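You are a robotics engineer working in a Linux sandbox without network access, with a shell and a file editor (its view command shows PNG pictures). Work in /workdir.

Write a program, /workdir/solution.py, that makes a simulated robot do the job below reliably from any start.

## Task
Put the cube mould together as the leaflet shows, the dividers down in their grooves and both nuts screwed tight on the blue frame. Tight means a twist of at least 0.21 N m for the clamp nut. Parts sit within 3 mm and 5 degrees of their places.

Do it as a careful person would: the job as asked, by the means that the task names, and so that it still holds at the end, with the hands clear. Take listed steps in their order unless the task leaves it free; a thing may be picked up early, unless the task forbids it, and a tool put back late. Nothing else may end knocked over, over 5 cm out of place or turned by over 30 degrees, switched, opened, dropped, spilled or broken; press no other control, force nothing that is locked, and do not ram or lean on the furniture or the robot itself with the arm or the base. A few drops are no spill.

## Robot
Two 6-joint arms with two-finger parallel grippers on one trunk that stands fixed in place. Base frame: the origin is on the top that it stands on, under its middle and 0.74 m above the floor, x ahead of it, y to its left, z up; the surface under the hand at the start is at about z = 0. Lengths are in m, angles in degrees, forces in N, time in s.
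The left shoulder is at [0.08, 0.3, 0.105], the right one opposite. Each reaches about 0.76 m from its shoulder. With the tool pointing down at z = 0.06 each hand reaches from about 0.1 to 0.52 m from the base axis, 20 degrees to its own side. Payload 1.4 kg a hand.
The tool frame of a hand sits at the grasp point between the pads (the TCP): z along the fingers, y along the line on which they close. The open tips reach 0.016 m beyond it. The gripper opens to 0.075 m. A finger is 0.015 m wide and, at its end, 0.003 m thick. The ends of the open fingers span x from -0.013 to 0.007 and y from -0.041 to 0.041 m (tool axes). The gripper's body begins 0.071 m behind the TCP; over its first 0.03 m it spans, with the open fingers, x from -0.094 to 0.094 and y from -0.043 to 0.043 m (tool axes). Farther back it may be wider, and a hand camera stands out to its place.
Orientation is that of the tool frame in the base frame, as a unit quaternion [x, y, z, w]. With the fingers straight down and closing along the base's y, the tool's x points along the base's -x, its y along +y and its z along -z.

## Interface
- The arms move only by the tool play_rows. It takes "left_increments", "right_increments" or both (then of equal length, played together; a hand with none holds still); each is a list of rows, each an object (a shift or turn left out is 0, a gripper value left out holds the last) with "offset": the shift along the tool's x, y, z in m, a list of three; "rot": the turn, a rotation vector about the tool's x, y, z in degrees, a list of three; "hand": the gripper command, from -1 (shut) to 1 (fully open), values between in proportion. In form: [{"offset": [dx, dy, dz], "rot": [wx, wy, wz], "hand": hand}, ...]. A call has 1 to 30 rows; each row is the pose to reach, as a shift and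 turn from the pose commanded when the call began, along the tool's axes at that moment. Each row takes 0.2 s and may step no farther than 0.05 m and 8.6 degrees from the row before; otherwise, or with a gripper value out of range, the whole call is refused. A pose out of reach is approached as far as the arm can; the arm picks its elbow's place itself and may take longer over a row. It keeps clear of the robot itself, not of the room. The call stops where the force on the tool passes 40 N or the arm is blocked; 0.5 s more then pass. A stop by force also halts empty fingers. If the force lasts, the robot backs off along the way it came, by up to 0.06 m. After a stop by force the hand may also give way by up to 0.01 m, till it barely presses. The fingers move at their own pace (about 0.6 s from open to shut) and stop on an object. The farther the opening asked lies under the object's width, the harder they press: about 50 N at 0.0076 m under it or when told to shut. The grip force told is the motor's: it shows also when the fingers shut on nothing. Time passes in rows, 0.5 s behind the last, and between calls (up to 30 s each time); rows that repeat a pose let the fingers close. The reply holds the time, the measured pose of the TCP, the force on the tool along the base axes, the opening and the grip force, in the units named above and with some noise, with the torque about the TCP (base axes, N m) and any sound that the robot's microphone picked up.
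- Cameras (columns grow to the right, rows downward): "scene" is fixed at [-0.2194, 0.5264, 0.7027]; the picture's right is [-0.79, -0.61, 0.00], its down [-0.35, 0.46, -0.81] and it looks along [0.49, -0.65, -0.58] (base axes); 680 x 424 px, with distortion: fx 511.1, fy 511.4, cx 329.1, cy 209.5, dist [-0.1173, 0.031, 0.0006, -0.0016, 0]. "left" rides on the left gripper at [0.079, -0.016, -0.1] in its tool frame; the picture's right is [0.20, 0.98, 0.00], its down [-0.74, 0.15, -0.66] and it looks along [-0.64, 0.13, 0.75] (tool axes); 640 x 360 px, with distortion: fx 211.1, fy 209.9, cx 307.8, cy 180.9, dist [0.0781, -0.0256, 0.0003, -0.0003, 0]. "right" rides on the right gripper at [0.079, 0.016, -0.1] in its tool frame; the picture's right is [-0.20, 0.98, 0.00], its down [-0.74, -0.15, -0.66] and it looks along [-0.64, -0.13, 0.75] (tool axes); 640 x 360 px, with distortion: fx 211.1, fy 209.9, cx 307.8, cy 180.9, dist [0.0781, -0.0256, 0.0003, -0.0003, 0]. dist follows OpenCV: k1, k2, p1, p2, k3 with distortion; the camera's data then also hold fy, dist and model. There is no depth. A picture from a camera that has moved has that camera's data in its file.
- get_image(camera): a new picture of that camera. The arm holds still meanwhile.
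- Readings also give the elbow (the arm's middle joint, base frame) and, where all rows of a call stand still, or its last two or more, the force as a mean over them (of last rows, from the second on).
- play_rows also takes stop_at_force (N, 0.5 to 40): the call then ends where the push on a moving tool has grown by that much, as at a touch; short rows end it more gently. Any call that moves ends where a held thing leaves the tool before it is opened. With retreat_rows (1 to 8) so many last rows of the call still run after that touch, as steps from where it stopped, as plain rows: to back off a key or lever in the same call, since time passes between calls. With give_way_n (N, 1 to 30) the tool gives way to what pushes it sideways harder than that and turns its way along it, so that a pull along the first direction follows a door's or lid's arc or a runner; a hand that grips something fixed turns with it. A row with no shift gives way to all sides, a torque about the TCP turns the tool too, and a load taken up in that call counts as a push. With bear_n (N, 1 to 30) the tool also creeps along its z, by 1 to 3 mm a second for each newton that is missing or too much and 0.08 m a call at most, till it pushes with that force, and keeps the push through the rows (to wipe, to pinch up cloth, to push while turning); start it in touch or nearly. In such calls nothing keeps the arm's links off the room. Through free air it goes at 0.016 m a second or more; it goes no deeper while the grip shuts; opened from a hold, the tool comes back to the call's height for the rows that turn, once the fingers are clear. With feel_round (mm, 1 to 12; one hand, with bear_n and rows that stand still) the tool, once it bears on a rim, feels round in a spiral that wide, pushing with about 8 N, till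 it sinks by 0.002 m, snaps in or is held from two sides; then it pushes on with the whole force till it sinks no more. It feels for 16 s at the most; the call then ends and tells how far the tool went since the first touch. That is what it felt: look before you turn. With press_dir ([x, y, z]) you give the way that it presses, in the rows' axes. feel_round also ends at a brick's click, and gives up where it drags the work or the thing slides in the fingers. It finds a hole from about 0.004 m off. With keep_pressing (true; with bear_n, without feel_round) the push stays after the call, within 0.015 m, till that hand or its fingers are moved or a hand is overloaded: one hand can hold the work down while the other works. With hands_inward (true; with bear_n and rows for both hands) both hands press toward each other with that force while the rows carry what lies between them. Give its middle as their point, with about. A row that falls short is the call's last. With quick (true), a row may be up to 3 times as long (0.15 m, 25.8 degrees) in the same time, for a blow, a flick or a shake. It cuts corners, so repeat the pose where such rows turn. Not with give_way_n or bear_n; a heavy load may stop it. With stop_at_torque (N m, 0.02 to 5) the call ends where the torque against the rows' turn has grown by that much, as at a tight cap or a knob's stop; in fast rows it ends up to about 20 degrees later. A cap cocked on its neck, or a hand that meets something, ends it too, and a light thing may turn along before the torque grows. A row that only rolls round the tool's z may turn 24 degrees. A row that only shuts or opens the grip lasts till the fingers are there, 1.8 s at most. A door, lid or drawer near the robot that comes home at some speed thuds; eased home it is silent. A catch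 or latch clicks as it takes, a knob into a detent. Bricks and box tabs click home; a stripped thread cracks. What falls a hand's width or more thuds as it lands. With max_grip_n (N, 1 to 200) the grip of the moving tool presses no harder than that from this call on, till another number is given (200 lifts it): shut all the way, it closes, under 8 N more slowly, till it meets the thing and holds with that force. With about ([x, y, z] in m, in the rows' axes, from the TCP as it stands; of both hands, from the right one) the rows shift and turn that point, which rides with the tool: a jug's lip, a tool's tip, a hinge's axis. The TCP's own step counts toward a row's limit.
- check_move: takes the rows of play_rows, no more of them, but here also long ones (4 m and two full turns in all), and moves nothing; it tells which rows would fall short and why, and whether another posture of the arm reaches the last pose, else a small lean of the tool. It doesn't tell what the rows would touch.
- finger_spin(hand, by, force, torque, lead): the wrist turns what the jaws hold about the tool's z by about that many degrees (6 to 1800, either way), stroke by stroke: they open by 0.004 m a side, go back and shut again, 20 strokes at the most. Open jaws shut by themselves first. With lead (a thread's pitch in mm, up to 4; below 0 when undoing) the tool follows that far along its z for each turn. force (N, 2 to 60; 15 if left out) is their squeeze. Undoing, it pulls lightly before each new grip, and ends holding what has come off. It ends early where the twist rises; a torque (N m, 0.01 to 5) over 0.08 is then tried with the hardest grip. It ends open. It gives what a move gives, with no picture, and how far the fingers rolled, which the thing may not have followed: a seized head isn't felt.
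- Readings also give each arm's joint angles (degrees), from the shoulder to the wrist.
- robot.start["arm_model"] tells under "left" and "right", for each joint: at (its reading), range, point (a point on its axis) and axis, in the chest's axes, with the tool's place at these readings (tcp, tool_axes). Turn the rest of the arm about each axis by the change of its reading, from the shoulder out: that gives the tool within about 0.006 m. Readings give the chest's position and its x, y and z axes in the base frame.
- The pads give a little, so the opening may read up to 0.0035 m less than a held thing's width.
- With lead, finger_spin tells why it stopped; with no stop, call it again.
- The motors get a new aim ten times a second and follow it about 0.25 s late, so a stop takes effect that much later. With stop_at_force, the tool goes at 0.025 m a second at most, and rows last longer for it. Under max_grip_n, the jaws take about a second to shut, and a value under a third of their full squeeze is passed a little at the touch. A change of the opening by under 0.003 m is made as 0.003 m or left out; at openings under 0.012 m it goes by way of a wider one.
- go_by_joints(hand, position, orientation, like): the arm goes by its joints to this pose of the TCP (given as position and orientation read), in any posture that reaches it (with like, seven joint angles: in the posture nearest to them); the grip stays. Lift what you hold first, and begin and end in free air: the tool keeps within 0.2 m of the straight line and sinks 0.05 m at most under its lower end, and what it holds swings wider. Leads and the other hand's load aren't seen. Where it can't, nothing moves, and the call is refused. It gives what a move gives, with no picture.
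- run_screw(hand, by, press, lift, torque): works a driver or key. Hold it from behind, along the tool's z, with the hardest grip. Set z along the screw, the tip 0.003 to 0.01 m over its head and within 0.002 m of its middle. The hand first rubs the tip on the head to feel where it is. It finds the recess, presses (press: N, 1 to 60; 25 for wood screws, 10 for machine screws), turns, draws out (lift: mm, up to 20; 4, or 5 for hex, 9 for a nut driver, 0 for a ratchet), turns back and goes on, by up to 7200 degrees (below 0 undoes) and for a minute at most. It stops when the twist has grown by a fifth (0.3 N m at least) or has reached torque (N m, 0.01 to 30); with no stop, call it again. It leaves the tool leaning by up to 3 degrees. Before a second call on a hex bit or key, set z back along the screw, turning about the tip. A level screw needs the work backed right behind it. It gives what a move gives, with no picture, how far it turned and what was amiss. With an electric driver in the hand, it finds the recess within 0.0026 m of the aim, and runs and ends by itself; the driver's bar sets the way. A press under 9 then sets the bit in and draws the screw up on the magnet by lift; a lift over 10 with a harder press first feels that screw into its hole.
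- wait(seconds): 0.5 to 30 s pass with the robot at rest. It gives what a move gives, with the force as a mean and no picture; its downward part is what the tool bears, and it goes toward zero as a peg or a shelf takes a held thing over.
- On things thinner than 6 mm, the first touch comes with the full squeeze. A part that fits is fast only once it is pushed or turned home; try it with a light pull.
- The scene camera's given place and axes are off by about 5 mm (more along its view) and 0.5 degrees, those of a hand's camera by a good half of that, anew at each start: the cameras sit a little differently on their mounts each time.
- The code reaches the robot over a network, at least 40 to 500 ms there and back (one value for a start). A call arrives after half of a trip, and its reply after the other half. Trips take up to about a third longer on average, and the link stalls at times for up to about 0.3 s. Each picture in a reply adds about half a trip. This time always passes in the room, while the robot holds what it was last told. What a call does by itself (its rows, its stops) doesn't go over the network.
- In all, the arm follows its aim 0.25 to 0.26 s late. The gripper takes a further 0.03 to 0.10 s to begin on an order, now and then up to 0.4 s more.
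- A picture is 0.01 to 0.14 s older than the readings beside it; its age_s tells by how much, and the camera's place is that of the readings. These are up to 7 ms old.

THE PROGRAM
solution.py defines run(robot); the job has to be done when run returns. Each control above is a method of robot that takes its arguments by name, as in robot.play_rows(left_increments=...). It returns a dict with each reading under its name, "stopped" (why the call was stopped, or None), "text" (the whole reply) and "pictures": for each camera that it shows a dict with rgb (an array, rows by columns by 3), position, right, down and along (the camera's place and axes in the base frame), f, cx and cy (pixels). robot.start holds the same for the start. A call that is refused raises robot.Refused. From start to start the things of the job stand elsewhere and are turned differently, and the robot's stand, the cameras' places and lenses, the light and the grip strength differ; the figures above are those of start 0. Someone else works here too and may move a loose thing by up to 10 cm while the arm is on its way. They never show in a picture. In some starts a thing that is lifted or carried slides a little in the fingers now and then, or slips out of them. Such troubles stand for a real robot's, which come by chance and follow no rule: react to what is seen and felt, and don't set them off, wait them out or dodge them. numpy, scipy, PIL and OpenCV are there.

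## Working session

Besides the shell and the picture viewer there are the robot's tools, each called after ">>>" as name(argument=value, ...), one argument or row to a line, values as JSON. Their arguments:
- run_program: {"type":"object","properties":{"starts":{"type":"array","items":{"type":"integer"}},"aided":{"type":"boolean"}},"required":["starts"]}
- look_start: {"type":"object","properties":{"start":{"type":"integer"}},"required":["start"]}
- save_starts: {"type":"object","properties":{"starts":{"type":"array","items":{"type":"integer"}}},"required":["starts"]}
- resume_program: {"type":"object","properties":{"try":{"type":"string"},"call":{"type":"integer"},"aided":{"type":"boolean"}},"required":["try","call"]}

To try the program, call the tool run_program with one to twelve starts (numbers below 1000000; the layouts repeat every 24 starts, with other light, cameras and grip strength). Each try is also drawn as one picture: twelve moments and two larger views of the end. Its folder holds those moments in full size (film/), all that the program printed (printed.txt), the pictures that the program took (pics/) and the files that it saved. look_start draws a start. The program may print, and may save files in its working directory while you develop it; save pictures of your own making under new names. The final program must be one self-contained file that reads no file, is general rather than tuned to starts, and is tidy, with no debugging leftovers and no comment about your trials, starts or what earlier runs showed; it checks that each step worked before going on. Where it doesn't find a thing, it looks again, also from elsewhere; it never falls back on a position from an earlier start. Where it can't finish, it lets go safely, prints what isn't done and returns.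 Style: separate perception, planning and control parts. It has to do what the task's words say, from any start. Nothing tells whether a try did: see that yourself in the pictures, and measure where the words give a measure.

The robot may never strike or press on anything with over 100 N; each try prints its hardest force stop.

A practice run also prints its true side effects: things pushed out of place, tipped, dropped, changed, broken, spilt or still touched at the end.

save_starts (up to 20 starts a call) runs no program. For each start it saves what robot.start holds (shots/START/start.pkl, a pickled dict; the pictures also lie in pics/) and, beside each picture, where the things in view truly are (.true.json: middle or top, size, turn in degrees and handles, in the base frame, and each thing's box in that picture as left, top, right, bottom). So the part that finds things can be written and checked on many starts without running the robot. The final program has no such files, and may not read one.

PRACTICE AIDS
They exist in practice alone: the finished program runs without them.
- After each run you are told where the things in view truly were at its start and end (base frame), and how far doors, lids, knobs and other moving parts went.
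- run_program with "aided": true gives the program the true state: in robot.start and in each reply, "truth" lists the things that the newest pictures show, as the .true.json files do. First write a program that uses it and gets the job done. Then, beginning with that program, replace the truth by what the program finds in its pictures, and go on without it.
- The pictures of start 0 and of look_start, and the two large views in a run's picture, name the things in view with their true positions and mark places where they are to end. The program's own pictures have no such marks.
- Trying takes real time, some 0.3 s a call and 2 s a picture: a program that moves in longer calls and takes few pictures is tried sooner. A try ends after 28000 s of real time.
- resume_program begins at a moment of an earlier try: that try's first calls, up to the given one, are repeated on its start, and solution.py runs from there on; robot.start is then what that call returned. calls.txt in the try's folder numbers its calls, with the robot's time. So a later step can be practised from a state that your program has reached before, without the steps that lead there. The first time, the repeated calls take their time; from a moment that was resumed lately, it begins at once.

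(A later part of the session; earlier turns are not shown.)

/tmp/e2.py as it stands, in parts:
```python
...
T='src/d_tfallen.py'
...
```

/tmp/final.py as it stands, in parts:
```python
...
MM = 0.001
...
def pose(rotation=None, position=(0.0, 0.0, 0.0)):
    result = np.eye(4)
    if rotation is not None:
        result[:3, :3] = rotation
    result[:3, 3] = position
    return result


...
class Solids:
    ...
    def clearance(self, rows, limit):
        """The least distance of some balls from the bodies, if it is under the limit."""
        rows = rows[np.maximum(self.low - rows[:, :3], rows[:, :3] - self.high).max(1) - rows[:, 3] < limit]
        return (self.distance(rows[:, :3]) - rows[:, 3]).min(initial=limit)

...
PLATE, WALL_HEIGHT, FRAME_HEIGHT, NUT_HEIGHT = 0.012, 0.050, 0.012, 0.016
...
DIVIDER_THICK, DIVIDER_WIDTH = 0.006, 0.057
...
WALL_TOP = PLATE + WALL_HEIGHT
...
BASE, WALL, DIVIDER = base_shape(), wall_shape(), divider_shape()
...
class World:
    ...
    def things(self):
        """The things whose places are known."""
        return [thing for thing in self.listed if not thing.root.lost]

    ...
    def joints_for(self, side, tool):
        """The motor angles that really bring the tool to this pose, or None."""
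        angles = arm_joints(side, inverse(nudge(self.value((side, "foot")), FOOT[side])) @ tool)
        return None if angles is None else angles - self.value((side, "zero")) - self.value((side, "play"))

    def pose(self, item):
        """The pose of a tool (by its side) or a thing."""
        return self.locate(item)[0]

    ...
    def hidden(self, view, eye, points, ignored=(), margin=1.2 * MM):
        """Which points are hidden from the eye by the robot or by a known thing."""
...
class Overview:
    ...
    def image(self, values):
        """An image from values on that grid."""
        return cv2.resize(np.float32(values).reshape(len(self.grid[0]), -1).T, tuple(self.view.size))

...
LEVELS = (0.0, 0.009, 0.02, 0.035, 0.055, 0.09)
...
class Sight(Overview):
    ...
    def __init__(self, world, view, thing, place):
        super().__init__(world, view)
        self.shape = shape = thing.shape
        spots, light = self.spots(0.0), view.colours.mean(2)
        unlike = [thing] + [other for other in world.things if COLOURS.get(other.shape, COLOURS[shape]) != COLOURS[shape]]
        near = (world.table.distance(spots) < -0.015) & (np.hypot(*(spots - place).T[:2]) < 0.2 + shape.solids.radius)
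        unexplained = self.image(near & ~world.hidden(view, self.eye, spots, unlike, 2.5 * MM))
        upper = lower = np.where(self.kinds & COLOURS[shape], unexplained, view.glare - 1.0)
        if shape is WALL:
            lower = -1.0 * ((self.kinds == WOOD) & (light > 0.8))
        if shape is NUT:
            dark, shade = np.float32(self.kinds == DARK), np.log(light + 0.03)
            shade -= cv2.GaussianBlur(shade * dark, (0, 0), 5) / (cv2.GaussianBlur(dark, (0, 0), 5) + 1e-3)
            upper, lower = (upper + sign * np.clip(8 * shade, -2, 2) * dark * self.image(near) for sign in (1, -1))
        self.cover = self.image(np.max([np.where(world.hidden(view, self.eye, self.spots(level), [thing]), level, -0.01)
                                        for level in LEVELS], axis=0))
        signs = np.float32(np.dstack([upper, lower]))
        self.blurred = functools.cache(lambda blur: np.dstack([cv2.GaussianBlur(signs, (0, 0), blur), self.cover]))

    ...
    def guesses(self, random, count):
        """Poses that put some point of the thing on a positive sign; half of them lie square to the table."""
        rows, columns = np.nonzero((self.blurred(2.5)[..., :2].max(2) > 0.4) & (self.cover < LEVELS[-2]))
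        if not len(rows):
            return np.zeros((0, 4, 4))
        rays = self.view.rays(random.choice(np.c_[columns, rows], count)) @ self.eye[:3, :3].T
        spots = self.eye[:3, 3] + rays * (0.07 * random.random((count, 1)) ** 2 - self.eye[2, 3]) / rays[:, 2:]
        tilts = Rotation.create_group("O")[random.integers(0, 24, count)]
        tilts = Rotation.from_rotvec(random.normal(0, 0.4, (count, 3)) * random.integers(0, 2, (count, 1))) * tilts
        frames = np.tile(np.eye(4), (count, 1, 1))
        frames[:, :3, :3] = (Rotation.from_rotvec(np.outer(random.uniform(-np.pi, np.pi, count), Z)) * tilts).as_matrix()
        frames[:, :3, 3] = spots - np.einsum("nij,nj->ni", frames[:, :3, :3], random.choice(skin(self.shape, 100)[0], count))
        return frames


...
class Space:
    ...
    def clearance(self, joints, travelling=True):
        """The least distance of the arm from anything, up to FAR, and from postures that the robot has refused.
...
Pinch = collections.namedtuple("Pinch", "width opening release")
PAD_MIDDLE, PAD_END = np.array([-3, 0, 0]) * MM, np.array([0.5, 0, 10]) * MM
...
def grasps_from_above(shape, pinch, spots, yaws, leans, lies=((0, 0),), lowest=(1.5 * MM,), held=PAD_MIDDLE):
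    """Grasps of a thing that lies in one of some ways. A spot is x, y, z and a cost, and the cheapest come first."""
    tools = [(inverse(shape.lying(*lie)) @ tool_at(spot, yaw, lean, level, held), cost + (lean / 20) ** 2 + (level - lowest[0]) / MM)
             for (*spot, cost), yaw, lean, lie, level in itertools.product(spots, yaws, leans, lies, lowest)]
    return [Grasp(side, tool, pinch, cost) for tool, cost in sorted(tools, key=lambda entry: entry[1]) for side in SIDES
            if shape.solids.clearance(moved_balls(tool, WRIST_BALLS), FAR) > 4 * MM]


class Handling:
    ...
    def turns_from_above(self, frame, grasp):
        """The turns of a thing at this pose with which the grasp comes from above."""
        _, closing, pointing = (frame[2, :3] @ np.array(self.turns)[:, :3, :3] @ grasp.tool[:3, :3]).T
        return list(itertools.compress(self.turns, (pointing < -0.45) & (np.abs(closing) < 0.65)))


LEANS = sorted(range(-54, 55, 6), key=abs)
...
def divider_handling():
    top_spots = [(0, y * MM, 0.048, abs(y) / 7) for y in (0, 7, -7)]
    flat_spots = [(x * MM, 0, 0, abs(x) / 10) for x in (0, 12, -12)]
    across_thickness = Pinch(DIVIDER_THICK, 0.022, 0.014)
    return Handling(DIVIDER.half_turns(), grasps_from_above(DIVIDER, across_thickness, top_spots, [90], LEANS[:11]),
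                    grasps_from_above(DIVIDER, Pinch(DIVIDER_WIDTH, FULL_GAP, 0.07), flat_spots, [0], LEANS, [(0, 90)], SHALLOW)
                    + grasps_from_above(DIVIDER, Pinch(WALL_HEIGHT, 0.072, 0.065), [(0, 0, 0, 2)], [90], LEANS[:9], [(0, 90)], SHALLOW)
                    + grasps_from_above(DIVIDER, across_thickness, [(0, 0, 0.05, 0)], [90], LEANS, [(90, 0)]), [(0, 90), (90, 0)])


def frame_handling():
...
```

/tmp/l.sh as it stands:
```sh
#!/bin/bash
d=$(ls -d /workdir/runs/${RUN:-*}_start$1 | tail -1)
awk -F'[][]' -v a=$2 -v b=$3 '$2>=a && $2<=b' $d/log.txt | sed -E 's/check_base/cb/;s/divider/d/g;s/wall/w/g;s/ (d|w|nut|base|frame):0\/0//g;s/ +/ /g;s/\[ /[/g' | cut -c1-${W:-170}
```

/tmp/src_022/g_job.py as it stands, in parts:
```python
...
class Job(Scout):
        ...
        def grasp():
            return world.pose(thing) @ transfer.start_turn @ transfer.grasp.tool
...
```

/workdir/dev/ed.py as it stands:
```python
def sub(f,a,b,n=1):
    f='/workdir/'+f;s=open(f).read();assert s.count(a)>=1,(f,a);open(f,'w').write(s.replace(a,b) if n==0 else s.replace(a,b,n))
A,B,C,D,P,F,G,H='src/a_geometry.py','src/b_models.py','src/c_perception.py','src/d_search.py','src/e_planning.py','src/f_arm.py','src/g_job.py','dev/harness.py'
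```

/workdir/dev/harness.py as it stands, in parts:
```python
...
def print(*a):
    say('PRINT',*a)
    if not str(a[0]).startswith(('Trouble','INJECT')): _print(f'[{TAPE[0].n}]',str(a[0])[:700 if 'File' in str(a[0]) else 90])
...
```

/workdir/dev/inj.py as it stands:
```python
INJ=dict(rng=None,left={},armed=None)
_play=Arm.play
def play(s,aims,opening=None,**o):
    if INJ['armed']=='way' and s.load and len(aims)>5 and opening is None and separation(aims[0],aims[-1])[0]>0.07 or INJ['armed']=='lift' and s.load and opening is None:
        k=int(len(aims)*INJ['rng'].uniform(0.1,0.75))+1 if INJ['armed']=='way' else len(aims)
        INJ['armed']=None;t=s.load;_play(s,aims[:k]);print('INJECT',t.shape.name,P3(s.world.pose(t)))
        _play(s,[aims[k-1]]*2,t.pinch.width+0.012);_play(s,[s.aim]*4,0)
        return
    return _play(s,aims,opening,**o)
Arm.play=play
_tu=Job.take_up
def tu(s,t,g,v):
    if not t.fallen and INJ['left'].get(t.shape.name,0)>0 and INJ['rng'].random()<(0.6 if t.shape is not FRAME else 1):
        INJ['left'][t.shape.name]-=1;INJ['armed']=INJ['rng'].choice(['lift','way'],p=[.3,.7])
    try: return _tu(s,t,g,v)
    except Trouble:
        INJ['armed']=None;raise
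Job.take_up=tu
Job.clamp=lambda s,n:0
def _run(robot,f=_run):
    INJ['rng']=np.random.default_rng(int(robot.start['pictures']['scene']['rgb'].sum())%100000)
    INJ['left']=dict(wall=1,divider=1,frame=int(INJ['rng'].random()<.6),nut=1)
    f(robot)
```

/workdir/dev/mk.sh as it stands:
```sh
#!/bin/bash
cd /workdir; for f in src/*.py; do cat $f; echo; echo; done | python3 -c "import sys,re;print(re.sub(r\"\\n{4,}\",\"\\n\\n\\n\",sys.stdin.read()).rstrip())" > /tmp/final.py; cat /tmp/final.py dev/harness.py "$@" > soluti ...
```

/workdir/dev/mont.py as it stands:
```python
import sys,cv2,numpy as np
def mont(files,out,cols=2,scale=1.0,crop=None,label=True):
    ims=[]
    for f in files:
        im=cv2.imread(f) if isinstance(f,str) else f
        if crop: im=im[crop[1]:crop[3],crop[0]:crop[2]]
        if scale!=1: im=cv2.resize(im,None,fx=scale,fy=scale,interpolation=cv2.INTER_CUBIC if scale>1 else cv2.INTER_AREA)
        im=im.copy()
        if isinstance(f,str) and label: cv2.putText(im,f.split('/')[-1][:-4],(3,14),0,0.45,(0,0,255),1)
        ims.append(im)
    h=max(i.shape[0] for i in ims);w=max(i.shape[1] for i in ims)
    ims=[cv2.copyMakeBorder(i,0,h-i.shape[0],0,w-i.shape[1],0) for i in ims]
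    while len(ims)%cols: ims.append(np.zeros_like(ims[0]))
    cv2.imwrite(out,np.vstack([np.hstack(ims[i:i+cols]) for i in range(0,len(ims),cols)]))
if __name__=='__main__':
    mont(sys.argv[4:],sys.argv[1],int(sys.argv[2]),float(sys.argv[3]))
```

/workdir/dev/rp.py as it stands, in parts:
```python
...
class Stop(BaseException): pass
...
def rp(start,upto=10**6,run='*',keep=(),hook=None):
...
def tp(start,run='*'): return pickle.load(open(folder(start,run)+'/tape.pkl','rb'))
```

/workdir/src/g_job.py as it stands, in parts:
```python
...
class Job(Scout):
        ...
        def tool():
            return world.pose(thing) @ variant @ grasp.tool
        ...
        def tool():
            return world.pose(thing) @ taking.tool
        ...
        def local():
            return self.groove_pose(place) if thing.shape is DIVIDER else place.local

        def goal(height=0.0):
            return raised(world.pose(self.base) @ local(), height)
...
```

```bash
cd /workdir; export OMP_NUM_THREADS=1; echo "T='src/d_tfallen.py'" >> dev/ed.py; python3 - <<'E'
import sys;sys.path.insert(0,'dev')
from ed import *
sub(T,'''        unexplained = self.image(near & ~world.hidden(view, self.eye, spots, unlike, 2.5 * MM))
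''','''        above = self.spots(WALL_TOP + 4 * MM)
        on_frame = world.hidden(view, self.eye, above, [thing], 0) & ~world.hidden(view, self.eye, above, unlike, 2.5 * MM)
        unexplained = self.image(near & (on_frame | ~world.hidden(view, self.eye, spots, unlike, 2.5 * MM)))
''')
sub(T,'''(self.cover < LEVELS[-2]))''','''(self.cover < 0.8 * LEVELS[-1]))''')
sub(T,'''        rays = self.view.rays(random.choice(np.c_[columns, rows], count)) @ self.eye[:3, :3].T
        spots = self.eye[:3, 3] + rays * (0.07 * random.random((count, 1)) ** 2 - self.eye[2, 3]) / rays[:, 2:]
''','''        pixels = random.choice(np.c_[columns, rows], count)
        rays = self.view.rays(pixels) @ self.eye[:3, :3].T
        heights = np.maximum(self.cover[pixels[:, 1], pixels[:, 0]], 0) + 0.07 * random.random(count) ** 2
        spots = self.eye[:3, 3] + rays * ((heights - self.eye[2, 3]) / rays[:, 2])[:, None]
''')
sub(P,'''[90], LEANS, [(90, 0)]), [(0, 90), (90, 0)])''','''[90], LEANS, [(90, 0)])
                    + grasps_from_above(DIVIDER, Pinch(WALL_HEIGHT, 0.062, 0.06), side_spots, [0], LEANS[:11], [(90, 0)], held=PAD_END),
                    [(0, 90), (90, 0)])''')
sub(P,'''    across_thickness = Pinch(DIVIDER_THICK, 0.022, 0.014)
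''','''    side_spots = [(x * MM, 0, height * MM, 4 + abs(x) / 2) for x in (0, 3, -3) for height in (45, 51)]
    across_thickness = Pinch(DIVIDER_THICK, 0.022, 0.014)
''')
E
dev/mk.sh dev/inj.py
cat > dev/graft.py <<'E'
"""replays a try with its own program, with some definitions replaced by the present ones from the given call on"""
import sys,ast;sys.path.insert(0,'/workdir/dev')
from rp import *
def graft(ns,names):
    tree=ast.parse(open('/tmp/final.py').read())
    for node in tree.body:
        nm=getattr(node,'name',None) or (isinstance(node,ast.Assign) and getattr(node.targets[0],'id',None))
        if nm in names: exec(compile(ast.Module([node],[]),'/tmp/final.py','exec'),ns)
def state(st,call,names,run='*',early=(),at=0):
    def hook(ns,R):
        if early:
            v=ns['World'].view
            def view(s,*a):
                if R.n>=at and not ns.get('_g'): ns['_g']=1;graft(ns,early)
                return v(s,*a)
            ns['World'].view=view
    ns,job,_,L=rp(st,call,run=run,hook=hook);graft(ns,names);return ns,job,L
E
cat > /tmp/t1.py <<'E'
import sys,time;sys.path.insert(0,'/workdir/dev')
from graft import *
np.set_printoptions(precision=2,suppress=True)
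if sys.argv[1]=='a':
    out=[]
    def hook(ns,R):
        v=ns['World'].view
        def view(s,*a):
            if R.n>=452 and not ns.get('_g'):
                ns['_g']=1;graft(ns,['Sight'])
                f=ns['_ff']
                def g(w,S):
                    F=f(w,S);print(R.n,None if F is None else (F[:3,3]*1000,F[2,:3],ns['_ms'](S,F)));return F
                ns['find_fallen']=g
            return v(s,*a)
        ns['World'].view=view
    rp(120,464,run='026',hook=hook)
else:
    ns,job,L=state(124,213,['divider_handling'],'026')
    ns['HANDLING'][ns['DIVIDER']]=ns['divider_handling']();w=job.world
    t=[t for t in w.listed if t.fallen][0];u=[u for u in L[212][2]['truth'] if 'divider' in u['name']];print(u[:1])
E
python3 /tmp/t1.py a
```

```text
460 (array([ 261.85, -148.22,   73.94]), array([ 0.  , -0.01,  1.  ]), np.float64(1.0734301458896705))
464 (array([ 262.03, -148.02,   74.04]), array([0., 0., 1.]), np.float64(1.1292990482143137))
```

```bash
cd /workdir; export OMP_NUM_THREADS=1; cat > /tmp/t2.py <<'E'
import sys,time;sys.path.insert(0,'/workdir/dev')
from graft import *
np.set_printoptions(precision=2,suppress=True)
st,call=int(sys.argv[1]),int(sys.argv[2])
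def hook(ns,R):
    v=ns['World'].view
    def view(s,*a):
        if R.n>=call-10 and not ns.get('_g'):
            ns['_g']=1;graft(ns,['Sight','divider_handling']);ns['HANDLING'][ns['DIVIDER']]=ns['divider_handling']()
            f=ns['plan_next']
            def g(w,things,*a):
                t0=time.time();T,pl=f(w,things,*a);print(R.n,w.pose(things[0])[:3].round(3),T and (T.cost,T.grasp.pinch,T.grasp.tool[:3,3]*1000,T.goal.local[2,:3]),time.time()-t0);return T,pl
            ns['plan_next']=g
        return v(s,*a)
    ns['World'].view=view
rp(st,call+14,run='026',hook=hook)
E
python3 /tmp/t2.py 124 214 & python3 /tmp/t2.py 120 464; wait
```

```text
214 [[ 0.48  0.12  0.87  0.22]
 [ 0.84  0.23 -0.49 -0.07]
 [-0.26  0.97  0.01  0.04]] None 3.7397778034210205
226 [[ 0.44 -0.12 -0.89  0.27]
 [ 0.86 -0.22  0.46 -0.1 ]
 [-0.25 -0.97  0.01  0.04]] None 3.70979380607605
464 [[ 0.22  0.98 -0.    0.26]
 [-0.98  0.22  0.01 -0.15]
 [ 0.01 -0.    1.    0.07]] (np.float64(0.35718887815159844), Pinch(width=0.0286, opening=0.052, release=0.042), array([ 0.5,  0. , 21. ]), array([0., 0., 1.])) 4.620237112045288
DIVERGED 468
```

```bash
cd /workdir; export OMP_NUM_THREADS=1; cat > /tmp/t3.py <<'E'
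import sys,time;sys.path.insert(0,'/workdir/dev')
from graft import *
np.set_printoptions(precision=2,suppress=True)
st,call=int(sys.argv[1]),int(sys.argv[2])
def hook(ns,R):
    v=ns['World'].view
    def view(s,*a):
        if R.n>=call-10 and not ns.get('_g'):
            ns['_g']=1;graft(ns,['Sight','divider_handling']);H=ns['HANDLING'][ns['DIVIDER']]=ns['divider_handling']()
            def g(w,things,base,pl):
                t=things[0];F=w.pose(t);print((ns['inverse'](w.pose(base))@F)[:3].round(3));res=[]
                for gr in H.rescues:
                    for v in H.turns_from_above(F,gr):
                        tool=F@v@gr.tool;j=w.joints_for(gr.side,tool)
                        if ns['joint_room'](j)>0.02:
                            sp=ns['Space'](w,gr.side,gr.pinch.opening,[t]);res.append((round(sp.clearance(j,False)*1000,1),gr.side,gr.pinch.opening,gr.tool[:3,3]*1000,(ns['inverse'](w.pose(base))@tool)[:3,2:].T*((1,),(1000,))))
                for r in sorted(res,key=lambda r:-r[0])[:6]: print(*r)
                raise Stop()
            ns['plan_next']=g
        return v(s,*a)
    ns['World'].view=view
rp(st,call+14,run='026',hook=hook)
E
python3 /tmp/t3.py 124 214
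```

```text
[[-0.1  -0.02 -0.99  0.03]
 [-0.96 -0.26  0.1  -0.02]
 [-0.26  0.97  0.01  0.04]]
-1.3 left 0.062 [-0.61 31.84 25.  ] [[  0.06   0.62  -0.78]
 [  1.31 -23.73  68.03]]
-1.4 left 0.062 [ 6.57 25.86 25.  ] [[ -0.02  -0.05  -1.  ]
 [  2.14 -15.31  64.08]]
-1.4 left 0.062 [ 0.39 32.17 25.  ] [[  0.05   0.54  -0.84]
 [  1.41 -22.86  68.6 ]]
-1.6 left 0.062 [ 5.57 26.18 25.  ] [[ -0.     0.05  -1.  ]
 [  2.04 -16.35  64.14]]
-1.8 left 0.062 [ 1.41 32.39 25.  ] [[  0.04   0.45  -0.89]
 [  1.51 -21.93  69.08]]
-2.1 left 0.062 [ 2.45 32.5  25.  ] [[  0.03   0.35  -0.93]
 [  1.61 -20.96  69.45]]
```

```bash
cd /workdir; export OMP_NUM_THREADS=1; sed -i 's/for x in (0, 3, -3) for height in (45, 51)/for x in (0, 3, -3, 6, -6) for height in (42, 50)/' src/e_planning.py; dev/mk.sh; sed -i 's/\[:3,2:\].T\*((1,),(1000,))/[:3,[0,3]].T.ravel()*(1,1,1,1e3,1e3,1e3)/' /tmp/t3.py; python3 /tmp/t3.py 124 214 | tail -6
```

```text
2.3 left 0.062 [ 9.57 22.86 25.  ] [ -0.1   -0.99   0.06   2.5  -11.66  61.95]
1.9 left 0.062 [ 8.57 23.18 25.  ] [ -0.1   -0.99  -0.05   2.39 -12.7   62.  ]
1.1 left 0.062 [ 7.54 23.39 25.  ] [ -0.1   -0.98  -0.15   2.29 -13.74  61.95]
1.1 left 0.062 [ 5.45 31.5  25.  ] [ -0.1   -0.93  -0.36   1.93 -17.82  69.25]
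0.8 left 0.062 [ 6.5 31.5 25. ] [ -0.1   -0.96  -0.26   2.04 -16.81  69.52]
0.6 left 0.062 [ 7.54 31.39 25.  ] [ -0.1   -0.98  -0.15   2.15 -15.78  69.68]
```

```bash
cd /workdir; export OMP_NUM_THREADS=1; dev/mk.sh; timeout 500 python3 dev/mock.py 3 2>&1 | tail -5
```

```text
3: [553] The mould is assembled.
   rows 4017 [553] cpu 25
```

>>> run_program(
  starts=[144,145,146,147,148,149,150,151,152,153,154,155],
)

```text
start 144: the program ran to its end; ended at 1656 s after 729 calls; force stops 0; side effects: none; picture: runs/027_start144/film.png
truly, at the start (base frame, m): mould base middle [0.215, -0.244, 0.047], turned -106.0 degrees; grooved wall middle [0.313, 0.184, 0.025], turned 15.0 degrees; grooved wall middle [0.232, 0.069, 0.025], turned -7.0 degrees; mould divider middle [0.281, -0.502, 0.035], turned -126.0 degrees; mould divider middle [0.255, -0.537, 0.035], turned -126.0 degrees; mould divider middle [0.23, -0.573, 0.035], turned -126.0 degrees; mould divider middle [0.204, -0.608, 0.035], turned -126.0 degrees; filling frame middle [0.415, -0.386, 0.006], turned -100.0 degrees; clamp nut middle [0.405, 0.025, 0.008], turned -39.0 degrees; clamp nut middle [0.4, -0.168, 0.008], turned 137.0 degrees; leaflet middle [0.598, -0.259, 0.133], turned -91.0 degrees; divider holder middle [0.242, -0.555, 0.011], turned -126.0 degrees
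truly, at the end (base frame, m): mould base middle [0.215, -0.244, 0.047], turned -106.0 degrees; grooved wall middle [0.183, -0.235, 0.037], turned 74.0 degrees; grooved wall middle [0.247, -0.254, 0.037], turned -106.0 degrees; filling frame middle [0.215, -0.244, 0.068], turned 74.0 degrees; clamp nut middle [0.248, -0.129, 0.082], turned -86.0 degrees; clamp nut middle [0.181, -0.36, 0.082], turned 41.0 degrees; divider holder middle [0.243, -0.555, 0.011], turned -126.0 degrees
[729] The mould is assembled.

start 145: the program ran to its end; ended at 1342 s after 590 calls; force stops 0; side effects: none; picture: runs/027_start145/film.png
truly, at the start (base frame, m): mould base middle [0.333, -0.265, 0.047], turned 133.0 degrees; grooved wall middle [0.503, 0.125, 0.025], turned -15.0 degrees; grooved wall middle [0.138, 0.014, 0.025], turned -99.0 degrees; mould divider middle [0.178, -0.46, 0.035], turned -67.0 degrees; mould divider middle [0.195, -0.5, 0.035], turned -67.0 degrees; mould divider middle [0.213, -0.541, 0.035], turned -67.0 degrees; mould divider middle [0.23, -0.581, 0.035], turned -67.0 degrees; filling frame middle [0.377, -0.597, 0.006], turned -72.0 degrees; clamp nut middle [0.451, -0.045, 0.008], turned -11.0 degrees; clamp nut middle [0.341, -0.022, 0.008], turned 24.0 degrees; leaflet middle [0.604, -0.25, 0.133], turned -90.0 degrees; divider holder middle [0.204, -0.52, 0.011], turned -67.0 degrees
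truly, at the end (base frame, m): mould base middle [0.333, -0.265, 0.047], turned 133.0 degrees; grooved wall middle [0.358, -0.243, 0.037], turned -47.0 degrees; grooved wall middle [0.309, -0.287, 0.037], turned 133.0 degrees; mould divider middle [0.315, -0.244, 0.037], turned -48.0 degrees; mould divider middle [0.391, -0.326, 0.037], turned -47.0 degrees; mould divider middle [0.353, -0.286, 0.037], turned -48.0 degrees; filling frame middle [0.333, -0.264, 0.068], turned -47.0 degrees; clamp nut middle [0.415, -0.353, 0.082], turned -102.0 degrees; clamp nut middle [0.252, -0.177, 0.082], turned 15.0 degrees; divider holder middle [0.204, -0.52, 0.011], turned -67.0 degrees
[590] The mould is assembled.

start 146: the program ran to its end; ended at 1528 s after 640 calls; force stops 0; side effects: none; picture: runs/027_start146/film.png
truly, at the start (base frame, m): mould base middle [0.395, 0.221, 0.047], turned 22.0 degrees; grooved wall middle [0.707, 0.228, 0.025], turned 153.0 degrees; grooved wall middle [0.495, 0.543, 0.025], turned -175.0 degrees; mould divider middle [0.219, 0.097, 0.035], turned -132.0 degrees; mould divider middle [0.19, 0.064, 0.035], turned -132.0 degrees; mould divider middle [0.16, 0.031, 0.035], turned -132.0 degrees; mould divider middle [0.131, -0.001, 0.035], turned -132.0 degrees; filling frame middle [0.202, -0.123, 0.006], turned -135.0 degrees; clamp nut middle [0.33, 0.384, 0.008], turned 43.0 degrees; clamp nut middle [0.586, 0.324, 0.008], turned 46.0 degrees; leaflet middle [0.535, -0.027, 0.133], turned -138.0 degrees; divider holder middle [0.175, 0.048, 0.011], turned -132.0 degrees
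truly, at the end (base frame, m): mould base middle [0.395, 0.221, 0.047], turned 22.0 degrees; grooved wall middle [0.383, 0.252, 0.037], turned 22.0 degrees; grooved wall middle [0.407, 0.191, 0.037], turned -158.0 degrees; mould divider middle [0.473, 0.253, 0.037], turned -159.0 degrees; mould divider middle [0.422, 0.231, 0.037], turned -159.0 degrees; mould divider middle [0.369, 0.211, 0.037], turned -158.0 degrees; filling frame middle [0.395, 0.221, 0.068], turned 22.0 degrees; clamp nut middle [0.284, 0.177, 0.082], turned 36.0 degrees; clamp nut middle [0.507, 0.266, 0.082], turned 116.0 degrees
[640] The mould is assembled.

start 147: the program ran to its end; ended at 417 s after 173 calls; force stops 0; side effects: cm divider0 is still touched; picture: runs/027_start147/film.png
truly, at the start (base frame, m): mould base middle [0.274, -0.324, 0.047], turned 8.0 degrees; grooved wall middle [0.444, 0.089, 0.025], turned -39.0 degrees; grooved wall middle [0.145, 0.009, 0.025], turned -70.0 degrees; mould divider middle [0.18, -0.465, 0.035], turned -66.0 degrees; mould divider middle [0.197, -0.505, 0.035], turned -66.0 degrees; mould divider middle [0.215, -0.546, 0.035], turned -66.0 degrees; mould divider middle [0.233, -0.586, 0.035], turned -66.0 degrees; filling frame middle [0.528, -0.602, 0.006], turned -39.0 degrees; clamp nut middle [0.38, -0.145, 0.008], turned -175.0 degrees; clamp nut middle [0.386, -0.196, 0.008], turned 111.0 degrees; leaflet middle [0.604, -0.253, 0.133], turned -88.0 degrees; divider holder middle [0.206, -0.525, 0.011], turned -66.0 degrees
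truly, at the end (base frame, m): mould base middle [0.274, -0.324, 0.047], turned 8.0 degrees; grooved wall middle [0.269, -0.291, 0.037], turned 8.0 degrees; grooved wall middle [0.278, -0.356, 0.037], turned -172.0 degrees; mould divider middle [0.099, -0.547, 0.169], turned -73.0 degrees; mould divider middle [0.199, -0.509, 0.035], turned -66.0 degrees; mould divider middle [0.215, -0.546, 0.035], turned -66.0 degrees; mould divider middle [0.233, -0.586, 0.035], turned -66.0 degrees; filling frame middle [0.528, -0.602, 0.006], turned -39.0 degrees; clamp nut middle [0.38, -0.145, 0.008], turned -175.0 degrees; clamp nut middle [0.386, -0.196, 0.008], turned 111.0 degrees; divider holder middle [0.206, -0.526, 0.011], turned -66.0 degrees
[171] Giving up: no way was found to bring a divider to its place
[173] Not done: a divider is not in its place; a divider is not in its place; a divider is not i

start 148: the program ran to its end; ended at 1454 s after 622 calls; force stops 0; side effects: none; picture: runs/027_start148/film.png
truly, at the start (base frame, m): mould base middle [0.238, -0.1, 0.047], turned 157.0 degrees; grooved wall middle [0.351, 0.144, 0.025], turned -119.0 degrees; grooved wall middle [0.229, 0.213, 0.025], turned 104.0 degrees; mould divider middle [0.256, -0.283, 0.035], turned -81.0 degrees; mould divider middle [0.263, -0.326, 0.035], turned -81.0 degrees; mould divider middle [0.27, -0.37, 0.035], turned -81.0 degrees; mould divider middle [0.276, -0.413, 0.035], turned -81.0 degrees; filling frame middle [0.42, -0.514, 0.006], turned -176.0 degrees; clamp nut middle [0.52, 0.211, 0.008], turned 15.0 degrees; clamp nut middle [0.091, 0.128, 0.008], turned 178.0 degrees; divider holder middle [0.266, -0.348, 0.011], turned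 -81.0 degrees; leaflet middle [0.546, -0.078, 0.133], turned -93.0 degrees
truly, at the end (base frame, m): mould base middle [0.238, -0.1, 0.047], turned 157.0 degrees; grooved wall middle [0.251, -0.07, 0.037], turned -23.0 degrees; grooved wall middle [0.225, -0.131, 0.037], turned 157.0 degrees; mould divider middle [0.315, -0.134, 0.037], turned -22.0 degrees; mould divider middle [0.263, -0.111, 0.037], turned -23.0 degrees; mould divider middle [0.212, -0.089, 0.037], turned -23.0 degrees; filling frame middle [0.238, -0.1, 0.068], turned 157.0 degrees; clamp nut middle [0.128, -0.053, 0.082], turned -74.0 degrees; clamp nut middle [0.348, -0.148, 0.082], turned -142.0 degrees; divider holder middle [0.266, -0.348, 0.011], turned -81.0 degrees
[622] The mould is assembled.

start 149: the program ran to its end; ended at 1317 s after 593 calls; force stops 0; side effects: none; picture: runs/027_start149/film.png
truly, at the start (base frame, m): mould base middle [0.311, -0.266, 0.047], turned 131.0 degrees; grooved wall middle [0.488, 0.106, 0.025], turned 170.0 degrees; grooved wall middle [0.127, 0.086, 0.025], turned 86.0 degrees; mould divider middle [0.172, -0.519, 0.035], turned -124.0 degrees; mould divider middle [0.147, -0.556, 0.035], turned -124.0 degrees; mould divider middle [0.123, -0.593, 0.035], turned -124.0 degrees; filling frame middle [0.465, -0.593, 0.006], turned 26.0 degrees; clamp nut middle [0.287, -0.021, 0.008], turned 34.0 degrees; clamp nut middle [0.269, -0.081, 0.008], turned -156.0 degrees; leaflet middle [0.567, -0.242, 0.133], turned -90.0 degrees; divider holder middle [0.16, -0.538, 0.011], turned -124.0 degrees
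truly, at the end (base frame, m): mould base middle [0.311, -0.266, 0.047], turned 131.0 degrees; grooved wall middle [0.287, -0.288, 0.037], turned 131.0 degrees; grooved wall middle [0.337, -0.245, 0.037], turned -49.0 degrees; mould divider middle [0.33, -0.287, 0.037], turned -50.0 degrees; mould divider middle [0.367, -0.33, 0.037], turned -50.0 degrees; mould divider middle [0.294, -0.245, 0.037], turned -50.0 degrees; mould divider middle [0.256, -0.202, 0.037], turned -50.0 degrees; filling frame middle [0.311, -0.266, 0.068], turned -49.0 degrees; clamp nut middle [0.39, -0.357, 0.082], turned 80.0 degrees; clamp nut middle [0.233, -0.175, 0.082], turned -165.0 degrees; divider holder middle [0.16, -0.538, 0.011], turned -124.0 degrees
[593] The mould is assembled.

start 150: the program ran to its end; ended at 1345 s after 569 calls; force stops 0; side effects: none; picture: runs/027_start150/film.png
truly, at the start (base frame, m): mould base middle [0.255, -0.07, 0.047], turned -76.0 degrees; grooved wall middle [0.405, 0.237, 0.025], turned 169.0 degrees; grooved wall middle [0.231, 0.258, 0.025], turned -88.0 degrees; mould divider middle [0.231, -0.303, 0.035], turned -113.0 degrees; mould divider middle [0.213, -0.343, 0.035], turned -113.0 degrees; mould divider middle [0.196, -0.384, 0.035], turned -113.0 degrees; mould divider middle [0.179, -0.424, 0.035], turned -113.0 degrees; filling frame middle [0.504, -0.424, 0.006], turned -143.0 degrees; clamp nut middle [0.156, 0.138, 0.008], turned -92.0 degrees; clamp nut middle [0.387, -0.049, 0.008], turned -168.0 degrees; divider holder middle [0.205, -0.364, 0.011], turned -113.0 degrees; leaflet middle [0.605, -0.058, 0.133], turned -89.0 degrees
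truly, at the end (base frame, m): mould base middle [0.255, -0.07, 0.047], turned -76.0 degrees; grooved wall middle [0.223, -0.078, 0.037], turned 105.0 degrees; grooved wall middle [0.287, -0.062, 0.037], turned -75.0 degrees; mould divider middle [0.248, -0.042, 0.037], turned -76.0 degrees; mould divider middle [0.276, -0.151, 0.037], turned -76.0 degrees; mould divider middle [0.262, -0.097, 0.037], turned -76.0 degrees; mould divider middle [0.234, 0.012, 0.037], turned -76.0 degrees; filling frame middle [0.255, -0.07, 0.068], turned -75.0 degrees; clamp nut middle [0.225, 0.047, 0.082], turned 54.0 degrees; clamp nut middle [0.285, -0.186, 0.082], turned 111.0 degrees; divider holder middle [0.205, -0.364, 0.011], turned -113.0 degrees
[569] The mould is assembled.

start 151: the program ran to its end; ended at 1586 s after 602 calls; force stops 0; side effects: none; picture: runs/027_start151/film.png
truly, at the start (base frame, m): mould base middle [0.304, -0.065, 0.047], turned -95.0 degrees; grooved wall middle [0.232, 0.256, 0.025], turned 85.0 degrees; grooved wall middle [0.44, 0.267, 0.025], turned -4.0 degrees; mould divider middle [0.232, -0.255, 0.035], turned -103.0 degrees; mould divider middle [0.222, -0.298, 0.035], turned -103.0 degrees; mould divider middle [0.212, -0.341, 0.035], turned -103.0 degrees; mould divider middle [0.202, -0.384, 0.035], turned -103.0 degrees; filling frame middle [0.374, -0.45, 0.006], turned -92.0 degrees; clamp nut middle [0.409, -0.094, 0.008], turned 112.0 degrees; clamp nut middle [0.091, 0.116, 0.008], turned 162.0 degrees; divider holder middle [0.217, -0.32, 0.011], turned -103.0 degrees; leaflet middle [0.601, -0.037, 0.133], turned -93.0 degrees
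truly, at the end (base frame, m): mould base middle [0.304, -0.065, 0.047], turned -95.0 degrees; grooved wall middle [0.271, -0.063, 0.037], turned 85.0 degrees; grooved wall middle [0.337, -0.068, 0.037], turned -95.0 degrees; mould divider middle [0.306, -0.038, 0.037], turned -95.0 degrees; mould divider middle [0.302, -0.093, 0.037], turned -95.0 degrees; mould divider middle [0.311, 0.018, 0.037], turned 85.0 degrees; mould divider middle [0.296, -0.149, 0.037], turned -95.0 degrees; filling frame middle [0.304, -0.066, 0.068], turned 85.0 degrees; clamp nut middle [0.293, -0.185, 0.082], turned -76.0 degrees; clamp nut middle [0.314, 0.054, 0.082], turned -34.0 degrees; divider holder middle [0.217, -0.32, 0.011], turned -103.0 degrees
[602] The mould is assembled.

start 152: the program ran to its end; ended at 1400 s after 619 calls; force stops 0; side effects: none; picture: runs/027_start152/film.png
truly, at the start (base frame, m): mould base middle [0.242, 0.115, 0.047], turned 160.0 degrees; grooved wall middle [0.449, 0.169, 0.025], turned 97.0 degrees; grooved wall middle [0.253, 0.383, 0.025], turned 4.0 degrees; mould divider middle [0.26, -0.171, 0.035], turned -90.0 degrees; mould divider middle [0.261, -0.215, 0.035], turned -90.0 degrees; mould divider middle [0.261, -0.259, 0.035], turned -90.0 degrees; mould divider middle [0.261, -0.303, 0.035], turned -90.0 degrees; filling frame middle [0.456, -0.366, 0.006], turned 138.0 degrees; clamp nut middle [0.506, 0.409, 0.008], turned 156.0 degrees; clamp nut middle [0.361, 0.312, 0.008], turned 3.0 degrees; divider holder middle [0.261, -0.237, 0.011], turned -90.0 degrees; leaflet middle [0.601, 0.147, 0.133], turned -88.0 degrees
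truly, at the end (base frame, m): mould base middle [0.242, 0.115, 0.047], turned 160.0 degrees; grooved wall middle [0.231, 0.084, 0.037], turned 160.0 degrees; grooved wall middle [0.254, 0.146, 0.037], turned -20.0 degrees; mould divider middle [0.322, 0.086, 0.037], turned -20.0 degrees; mould divider middle [0.216, 0.124, 0.037], turned -20.0 degrees; mould divider middle [0.269, 0.105, 0.037], turned -21.0 degrees; filling frame middle [0.242, 0.115, 0.068], turned -20.0 degrees; clamp nut middle [0.13, 0.156, 0.082], turned 34.0 degrees; clamp nut middle [0.355, 0.073, 0.082], turned 32.0 degrees
[619] The mould is assembled.

start 153: the program ran to its end; ended at 1353 s after 598 calls; force stops 0; side effects: none; picture: runs/027_start153/film.png
truly, at the start (base frame, m): mould base middle [0.239, -0.02, 0.047], turned 83.0 degrees; grooved wall middle [0.369, 0.382, 0.025], turned 113.0 degrees; grooved wall middle [0.109, 0.064, 0.025], turned 95.0 degrees; mould divider middle [0.231, -0.216, 0.035], turned -73.0 degrees; mould divider middle [0.243, -0.258, 0.035], turned -73.0 degrees; mould divider middle [0.256, -0.301, 0.035], turned -73.0 degrees; mould divider middle [0.268, -0.343, 0.035], turned -73.0 degrees; filling frame middle [0.458, -0.369, 0.006], turned -71.0 degrees; clamp nut middle [0.233, 0.213, 0.008], turned -41.0 degrees; clamp nut middle [0.403, 0.089, 0.008], turned -95.0 degrees; divider holder middle [0.249, -0.279, 0.011], turned -73.0 degrees; leaflet middle [0.559, 0.001, 0.133], turned -90.0 degrees
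truly, at the end (base frame, m): mould base middle [0.239, -0.02, 0.047], turned 83.0 degrees; grooved wall middle [0.272, -0.025, 0.037], turned -97.0 degrees; grooved wall middle [0.206, -0.016, 0.037], turned 83.0 degrees; mould divider middle [0.23, -0.104, 0.037], turned -98.0 degrees; mould divider middle [0.236, -0.048, 0.037], turned -98.0 degrees; mould divider middle [0.243, 0.007, 0.037], turned -98.0 degrees; mould divider middle [0.249, 0.063, 0.037], turned -98.0 degrees; filling frame middle [0.239, -0.021, 0.068], turned 83.0 degrees; clamp nut middle [0.225, -0.139, 0.082], turned -166.0 degrees; clamp nut middle [0.254, 0.099, 0.082], turned 174.0 degrees; divider holder middle [0.249, -0.279, 0.011], turned -73.0 degrees
[598] The mould is assembled.

start 154: the program ran to its end; ended at 1418 s after 591 calls; force stops 0; side effects: none; picture: runs/027_start154/film.png
truly, at the start (base frame, m): mould base middle [0.295, -0.058, 0.047], turned 72.0 degrees; grooved wall middle [0.42, 0.206, 0.025], turned 89.0 degrees; grooved wall middle [0.217, 0.229, 0.025], turned -106.0 degrees; mould divider middle [0.264, -0.302, 0.035], turned -95.0 degrees; mould divider middle [0.26, -0.346, 0.035], turned -95.0 degrees; mould divider middle [0.257, -0.39, 0.035], turned -95.0 degrees; mould divider middle [0.253, -0.433, 0.035], turned -95.0 degrees; filling frame middle [0.468, -0.38, 0.006], turned -3.0 degrees; clamp nut middle [0.309, 0.149, 0.008], turned 120.0 degrees; clamp nut middle [0.546, 0.235, 0.008], turned 31.0 degrees; divider holder middle [0.259, -0.368, 0.011], turned -95.0 degrees; leaflet middle [0.572, -0.098, 0.133], turned -92.0 degrees
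truly, at the end (base frame, m): mould base middle [0.295, -0.058, 0.047], turned 72.0 degrees; grooved wall middle [0.264, -0.049, 0.037], turned 72.0 degrees; grooved wall middle [0.327, -0.069, 0.037], turned -108.0 degrees; mould divider middle [0.321, 0.022, 0.037], turned -108.0 degrees; mould divider middle [0.304, -0.032, 0.037], turned -108.0 degrees; filling frame middle [0.296, -0.058, 0.068], turned 72.0 degrees; clamp nut middle [0.259, -0.173, 0.082], turned 22.0 degrees; clamp nut middle [0.332, 0.056, 0.082], turned -175.0 degrees; divider holder middle [0.259, -0.368, 0.011], turned -95.0 degrees
[591] The mould is assembled.

start 155: the program ran to its end; ended at 1278 s after 573 calls; force stops 0; side effects: none; picture: runs/027_start155/film.png
truly, at the start (base frame, m): mould base middle [0.296, -0.095, 0.047], turned 101.0 degrees; grooved wall middle [0.454, 0.23, 0.025], turned -162.0 degrees; grooved wall middle [0.223, 0.252, 0.025], turned -88.0 degrees; mould divider middle [0.153, -0.394, 0.035], turned -59.0 degrees; mould divider middle [0.176, -0.432, 0.035], turned -59.0 degrees; mould divider middle [0.198, -0.47, 0.035], turned -59.0 degrees; mould divider middle [0.22, -0.508, 0.035], turned -59.0 degrees; filling frame middle [0.388, -0.564, 0.006], turned -90.0 degrees; clamp nut middle [0.137, 0.01, 0.008], turned -24.0 degrees; clamp nut middle [0.103, -0.091, 0.008], turned -133.0 degrees; divider holder middle [0.187, -0.451, 0.011], turned -59.0 degrees; leaflet middle [0.547, -0.057, 0.133], turned -98.0 degrees
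truly, at the end (base frame, m): mould base middle [0.297, -0.095, 0.047], turned 101.0 degrees; grooved wall middle [0.264, -0.102, 0.037], turned 101.0 degrees; grooved wall middle [0.329, -0.088, 0.037], turned -79.0 degrees; mould divider middle [0.314, -0.177, 0.037], turned -78.0 degrees; mould divider middle [0.302, -0.122, 0.037], turned -79.0 degrees; mould divider middle [0.291, -0.067, 0.037], turned -78.0 degrees; mould divider middle [0.28, -0.012, 0.037], turned -78.0 degrees; filling frame middle [0.296, -0.095, 0.068], turned 101.0 degrees; clamp nut middle [0.273, 0.023, 0.082], turned 95.0 degrees; clamp nut middle [0.32, -0.213, 0.082], turned 84.0 degrees; divider holder middle [0.186, -0.45, 0.011], turned -60.0 degrees
[573] The mould is assembled.
```

```bash
cd /workdir; RUN=027 /tmp/l.sh 147 130 173 | head -50; for s in 144 145 146 148 149 150 151 152 153 154 155; do echo "$s: $(grep -c Trouble runs/027_start$s/log.txt) $(grep Trouble runs/027_start$s/log.txt | sed 's/PRINT Trouble: //' | cut -c1-60 | tr '\n' ';' | cut -c1-300) $(grep tighten runs/027_start$s/log.txt | sed -E 's/.*\(True, (np.float64\()?([0-9.]{1,4}).*/\2/' | tr '\n' ' ')"; done
```

```text
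[131] spot right holder (0.198,-0.530,-0.000,-67) [0.3 4.3 -0. -0. -0. 0.1]
[136] close_on True gap 0.0056 miss [0.3 0.7 0.3 -0. -0.1 -0. ]
[137] PRINT Trouble: the right arm was stopped: stopped in row 6 (right hand): the held thing left the tool; the commanded pose is now the measured one
[139] search []
[139] search []
[148] sign 3 0.78
[148] find_fallen 3 d [179. -489. 27.] up [-1. 0. -0.01] []
[152] sign 5 0.77
[152] find_fallen 5 d [179. -490. 26.] up [-1. 0.01 -0. ] []
[152] hold d right cost 0.4 -> table (0.111,0.112,0.003,149) up [-1. 0. 0.]
[152] take_up d right lean 12 at [-14.91 0. 22.07] width 57 fallen True
[154] sign 1 0.57
[159] close_on True gap 0.0561 miss [-0.1 -0.3 1.7 -0.1 -0.1 0.2]
[161] take_up gap 0.0561 sag [0.18 -1.66 3.62] F [1.1 0.1 -1.7] M [-0.03 -0.02 0.01]
[168] PRINT Trouble: the right arm fell short of its way
[169] search []
[169] search []
[169] PRINT Trouble: no way was found to bring a d to its place
[170] search []
[170] search []
[170] PRINT Trouble: no way was found to bring a d to its place
[171] search []
[171] search []
[171] PRINT Trouble: no way was found to bring a d to its place
[171] search []
[171] search []
[171] PRINT Trouble: no way was found to bring a d to its place
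[171] search []
[171] search []
[171] PRINT Trouble: no way was found to bring a d to its place
[171] search []
[171] search []
[171] PRINT Trouble: no way was found to bring a d to its place
[171] search []
[171] search []
[171] PRINT Trouble: no way was found to bring a d to its place
[171] search []
[171] search []
[171] PRINT Trouble: no way was found to bring a d to its place
[171] search []
[171] search []
[171] PRINT Trouble: no way was found to bring a d to its place
[171] search []
[171] search []
[171] PRINT Trouble: no way was found to bring a d to its place
[171] search []
[171] search []
[171] PRINT Trouble: no way was found to bring a d to its place
[171] search []
[171] search []
144: 3 [59] the right arm was stopped: stopped in row 16 (right han;[72] no way was found to bring a wall to its place;[257] the right arm was stopped: stopped in row 3 (right han; 0.48 0.53 0.48 0.42 
145: 0  0.4 0.53 0.56 0.54 
146: 0  0.43 0.5 0.6 0.53 
148: 1 [281] the nut is not where it was; 0.56 0.5 0.55 0.46 
149: 0  0.37 0.5 0.49 0.48 
150: 0  0.37 0.51 0.52 0.51 
151: 0  0.45 0.44 0.51 0.41 
152: 0  0.47 0.35 0.54 0.55 
153: 2 [40] the wall is not where it was;[265] the nut is not where it was; 0.5 0.76 0.56 0.69 
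154: 0  0.4 0.47 0.45 0.43 
155: 0  0.38 0.58 0.52 0.46 
```

```bash
cd /workdir; cat /tmp/c.py; RUN=027 python3 /tmp/c.py 147:161:173 | cut -c1-260; python3 - <<'E'
import sys;sys.path.insert(0,'/workdir/dev')
from rp import *
L=tp(147,'027')
for n in (168,169):
    print(n,L[n][2]['text'][:700].split('\nclock')[0])
E
```

```text
import sys;sys.path.insert(0,'/workdir/dev')
from rp import *
np.set_printoptions(precision=3,suppress=True,linewidth=200)
for a in sys.argv[1:]:
    st,f,t=map(int,a.split(':'));L=tp(st,os.environ.get('RUN','*'))
    for n in range(f,t+1):
        nm,kw,r=L[n]
        if nm!='play_rows': print(n,nm);continue
        k=[k for k in kw if 'increments' in k][0];sd=k.split('_')[0];rows=kw[k]
        print(st,n,sd,len(rows),rows[-1].get('hand'),'t',r['clock'],np.array(r[sd+'_position']),'gap',r[sd+'_finger_gap'],'gf',r[sd+'_finger_force'],'F',r[sd+'_ft_force'],(r['stopped'] or '')[:20])
147 161 right 2 None t 345.7 [ 0.177 -0.494  0.083] gap 0.0561 gf 54.8 F [1.1, 0.1, -1.7] 
147 162 right 30 None t 354.6 [0.098 0.139 0.07 ] gap 0.0561 gf 54.1 F [-0.2, -5.3, -3.7] 
147 163 right 2 None t 355.7 [0.087 0.143 0.067] gap 0.0561 gf 55.3 F [0.1, 0.8, -1.6] 
147 164 right 4 None t 357.2 [0.086 0.143 0.041] gap 0.0561 gf 54.8 F [-0.4, -0.9, -1.6] 
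147 165 right 2 None t 358.4 [0.085 0.145 0.036] gap 0.0561 gf 54.7 F [0.1, 1.5, -0.4] 
147 166 right 2 None t 359.5 [0.084 0.145 0.036] gap 0.0561 gf 55.4 F [0.1, -2.7, -2.1] 
147 167 right 2 None t 360.6 [0.085 0.146 0.035] gap 0.0561 gf 54.8 F [0.1, 1.0, -1.8] 
147 168 right 7 None t 361.9 [0.086 0.146 0.032] gap 0.0561 gf 54.7 F [0.0, -3.6, -1.4] 
147 169 right 7 None t 364.1 [0.086 0.149 0.083] gap 0.0561 gf 55.5 F [0.2, 0.5, -1.7] 
147 170 right 7 None t 371.9 [0.087 0.15  0.138] gap 0.0561 gf 54.5 F [-0.1, -1.3, -1.8] 
147 171 right 4 None t 378.4 [0.087 0.151 0.169] gap 0.0561 gf 54.9 F [-0.2, -2.4, -2.6] 
147 172 right 30 None t 415.1 [ 0.152 -0.562  0.183] gap 0.0561 gf 54.2 F [0.4, -2.1, 0.0] 
147 173 right 5 None t 416.8 [ 0.084 -0.56   0.181] gap 0.0561 gf 54.8 F [0.6, -0.8, -0.7] 
168 clock: 361.9
left_position: [0.2596, 0.3189, 0.1791]
left_orientation: [-0.045, 0.998, 0.004, 0.041]
left_ft_force: [-0.6, 0.4, -0.4]
left_moment: [-0.01, 0.03, -0.01]
left_finger_gap: 0.0746
left_finger_force: 0.0
left_joint angles: [-5.3, -9.0, 0.0, 99.8, 84.5, 90.2, -0.1]
left_elbow: [0.0389, 0.2979, 0.3661]
right_position: [0.0857, 0.1461, 0.0321]
right_orientation: [0.966, -0.22, -0.117, -0.067]
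right_ft_force: [0.0, -3.6, -1.4]
right_moment: [0.04, -0.02, -0.01]
right_finger_gap: 0.0561
right_finger_force: 54.7
right_joint angles: [87.4, 35.5, 0.0, 78.2, 56.3, 78.2, -65.8]
right_elbow: [0.068, -0.1271, 0.3201]
right hand out of reach, approached as far as the arm can: row 3 (row 3: the
169 clock: 364.1
left_position: [0.2596, 0.3189, 0.1791]
left_orientation: [-0.045, 0.998, 0.004, 0.041]
left_ft_force: [-0.4, 1.2, 0.3]
left_moment: [0.0, -0.02, 0.01]
left_finger_gap: 0.0746
left_finger_force: 0.0
left_joint angles: [-5.3, -9.0, 0.0, 99.8, 84.5, 90.2, -0.1]
left_elbow: [0.0389, 0.2979, 0.3661]
right_position: [0.086, 0.149, 0.0827]
right_orientation: [0.967, -0.217, -0.117, -0.071]
right_ft_force: [0.2, 0.5, -1.7]
right_moment: [0.04, 0.0, -0.02]
right_finger_gap: 0.0561
right_finger_force: 55.5
right_joint angles: [87.4, 34.7, 0.0, 68.0, 66.8, 78.2, -66.2]
right_elbow: [0.068, -0.1298, 0.3219]
right joints allow a turn about the tool's z of: [190.0, -50.0]
chest position: [0.
```

```bash
cd /workdir; python3 - <<'E'
import sys;sys.path.insert(0,'/workdir/dev')
from rp import *
L=tp(147,'027')
print([l for l in L[168][2]['text'].split('\n') if 'out of reach' in l])
print(L[0][2]['arm_model']['right'].keys() if isinstance(L[0][2]['arm_model']['right'],dict) else 0)
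E
grep -n "JOINT_LOW\|JOINT_HIGH" src/a_geometry.py src/b_models.py; grep -n "^TRUNK\|^PEDESTALS\|^FOOT" -A3 src/*.py; grep -h "out of reach" runs/02*/calls.txt 2>/dev/null | head -3
```

```text
["right hand out of reach, approached as far as the arm can: row 3 (row 3: the arm would meet the robot's body; short by 0.006 m and 0.0 degrees)"]
dict_keys(['at', 'range', 'point', 'axis', 'slides', 'tcp', 'tool_axes'])
src/b_models.py:9:JOINT_LOW = np.array([-148, -88, -66, -178, -88, -118]) * DEG
src/b_models.py:10:JOINT_HIGH = np.array([148, 118, 85, -2, 88, 118]) * DEG
src/b_models.py:58:    return -np.pi if joints is None else min((joints - JOINT_LOW).min(), (JOINT_HIGH - joints).min())
src/b_models.py:6:FOOT = {"left": np.array([0.06, 0.3, 0.0]), "right": np.array([0.06, -0.3, 0.0])}
src/b_models.py-7-JOINT_AXES = (Z, Y, Y, Y, X, Z)
src/b_models.py-8-JOINT_STEPS = np.array([(0, 0, 0), (0.02, 0, 0.105), (0, 0, 0.264), (0.245, 0, 0.06), (0, 0, -0.074), (0, 0, 0)])
src/b_models.py-9-JOINT_LOW = np.array([-148, -88, -66, -178, -88, -118]) * DEG
--
src/b_models.py:113:PEDESTALS = {side: Solids(pedestal(side)) for side in SIDES}
src/b_models.py:114:TRUNK = Solids([prism(circle(0.052, corners=12), 0, 0.115),
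src/b_models.py-115-                np.vstack([prism(circle(0.028, x, corners=8), z, z + 0.01) for x, z in ((0, 0.1), (-0.165, 0.54))]),
src/b_models.py-116-                prism(circle(0.03, -0.16, corners=8), 0.54, 0.64), prism(rectangle(0.085, 0.135, -0.122), 0.62, 0.7)])
src/b_models.py-117-
```

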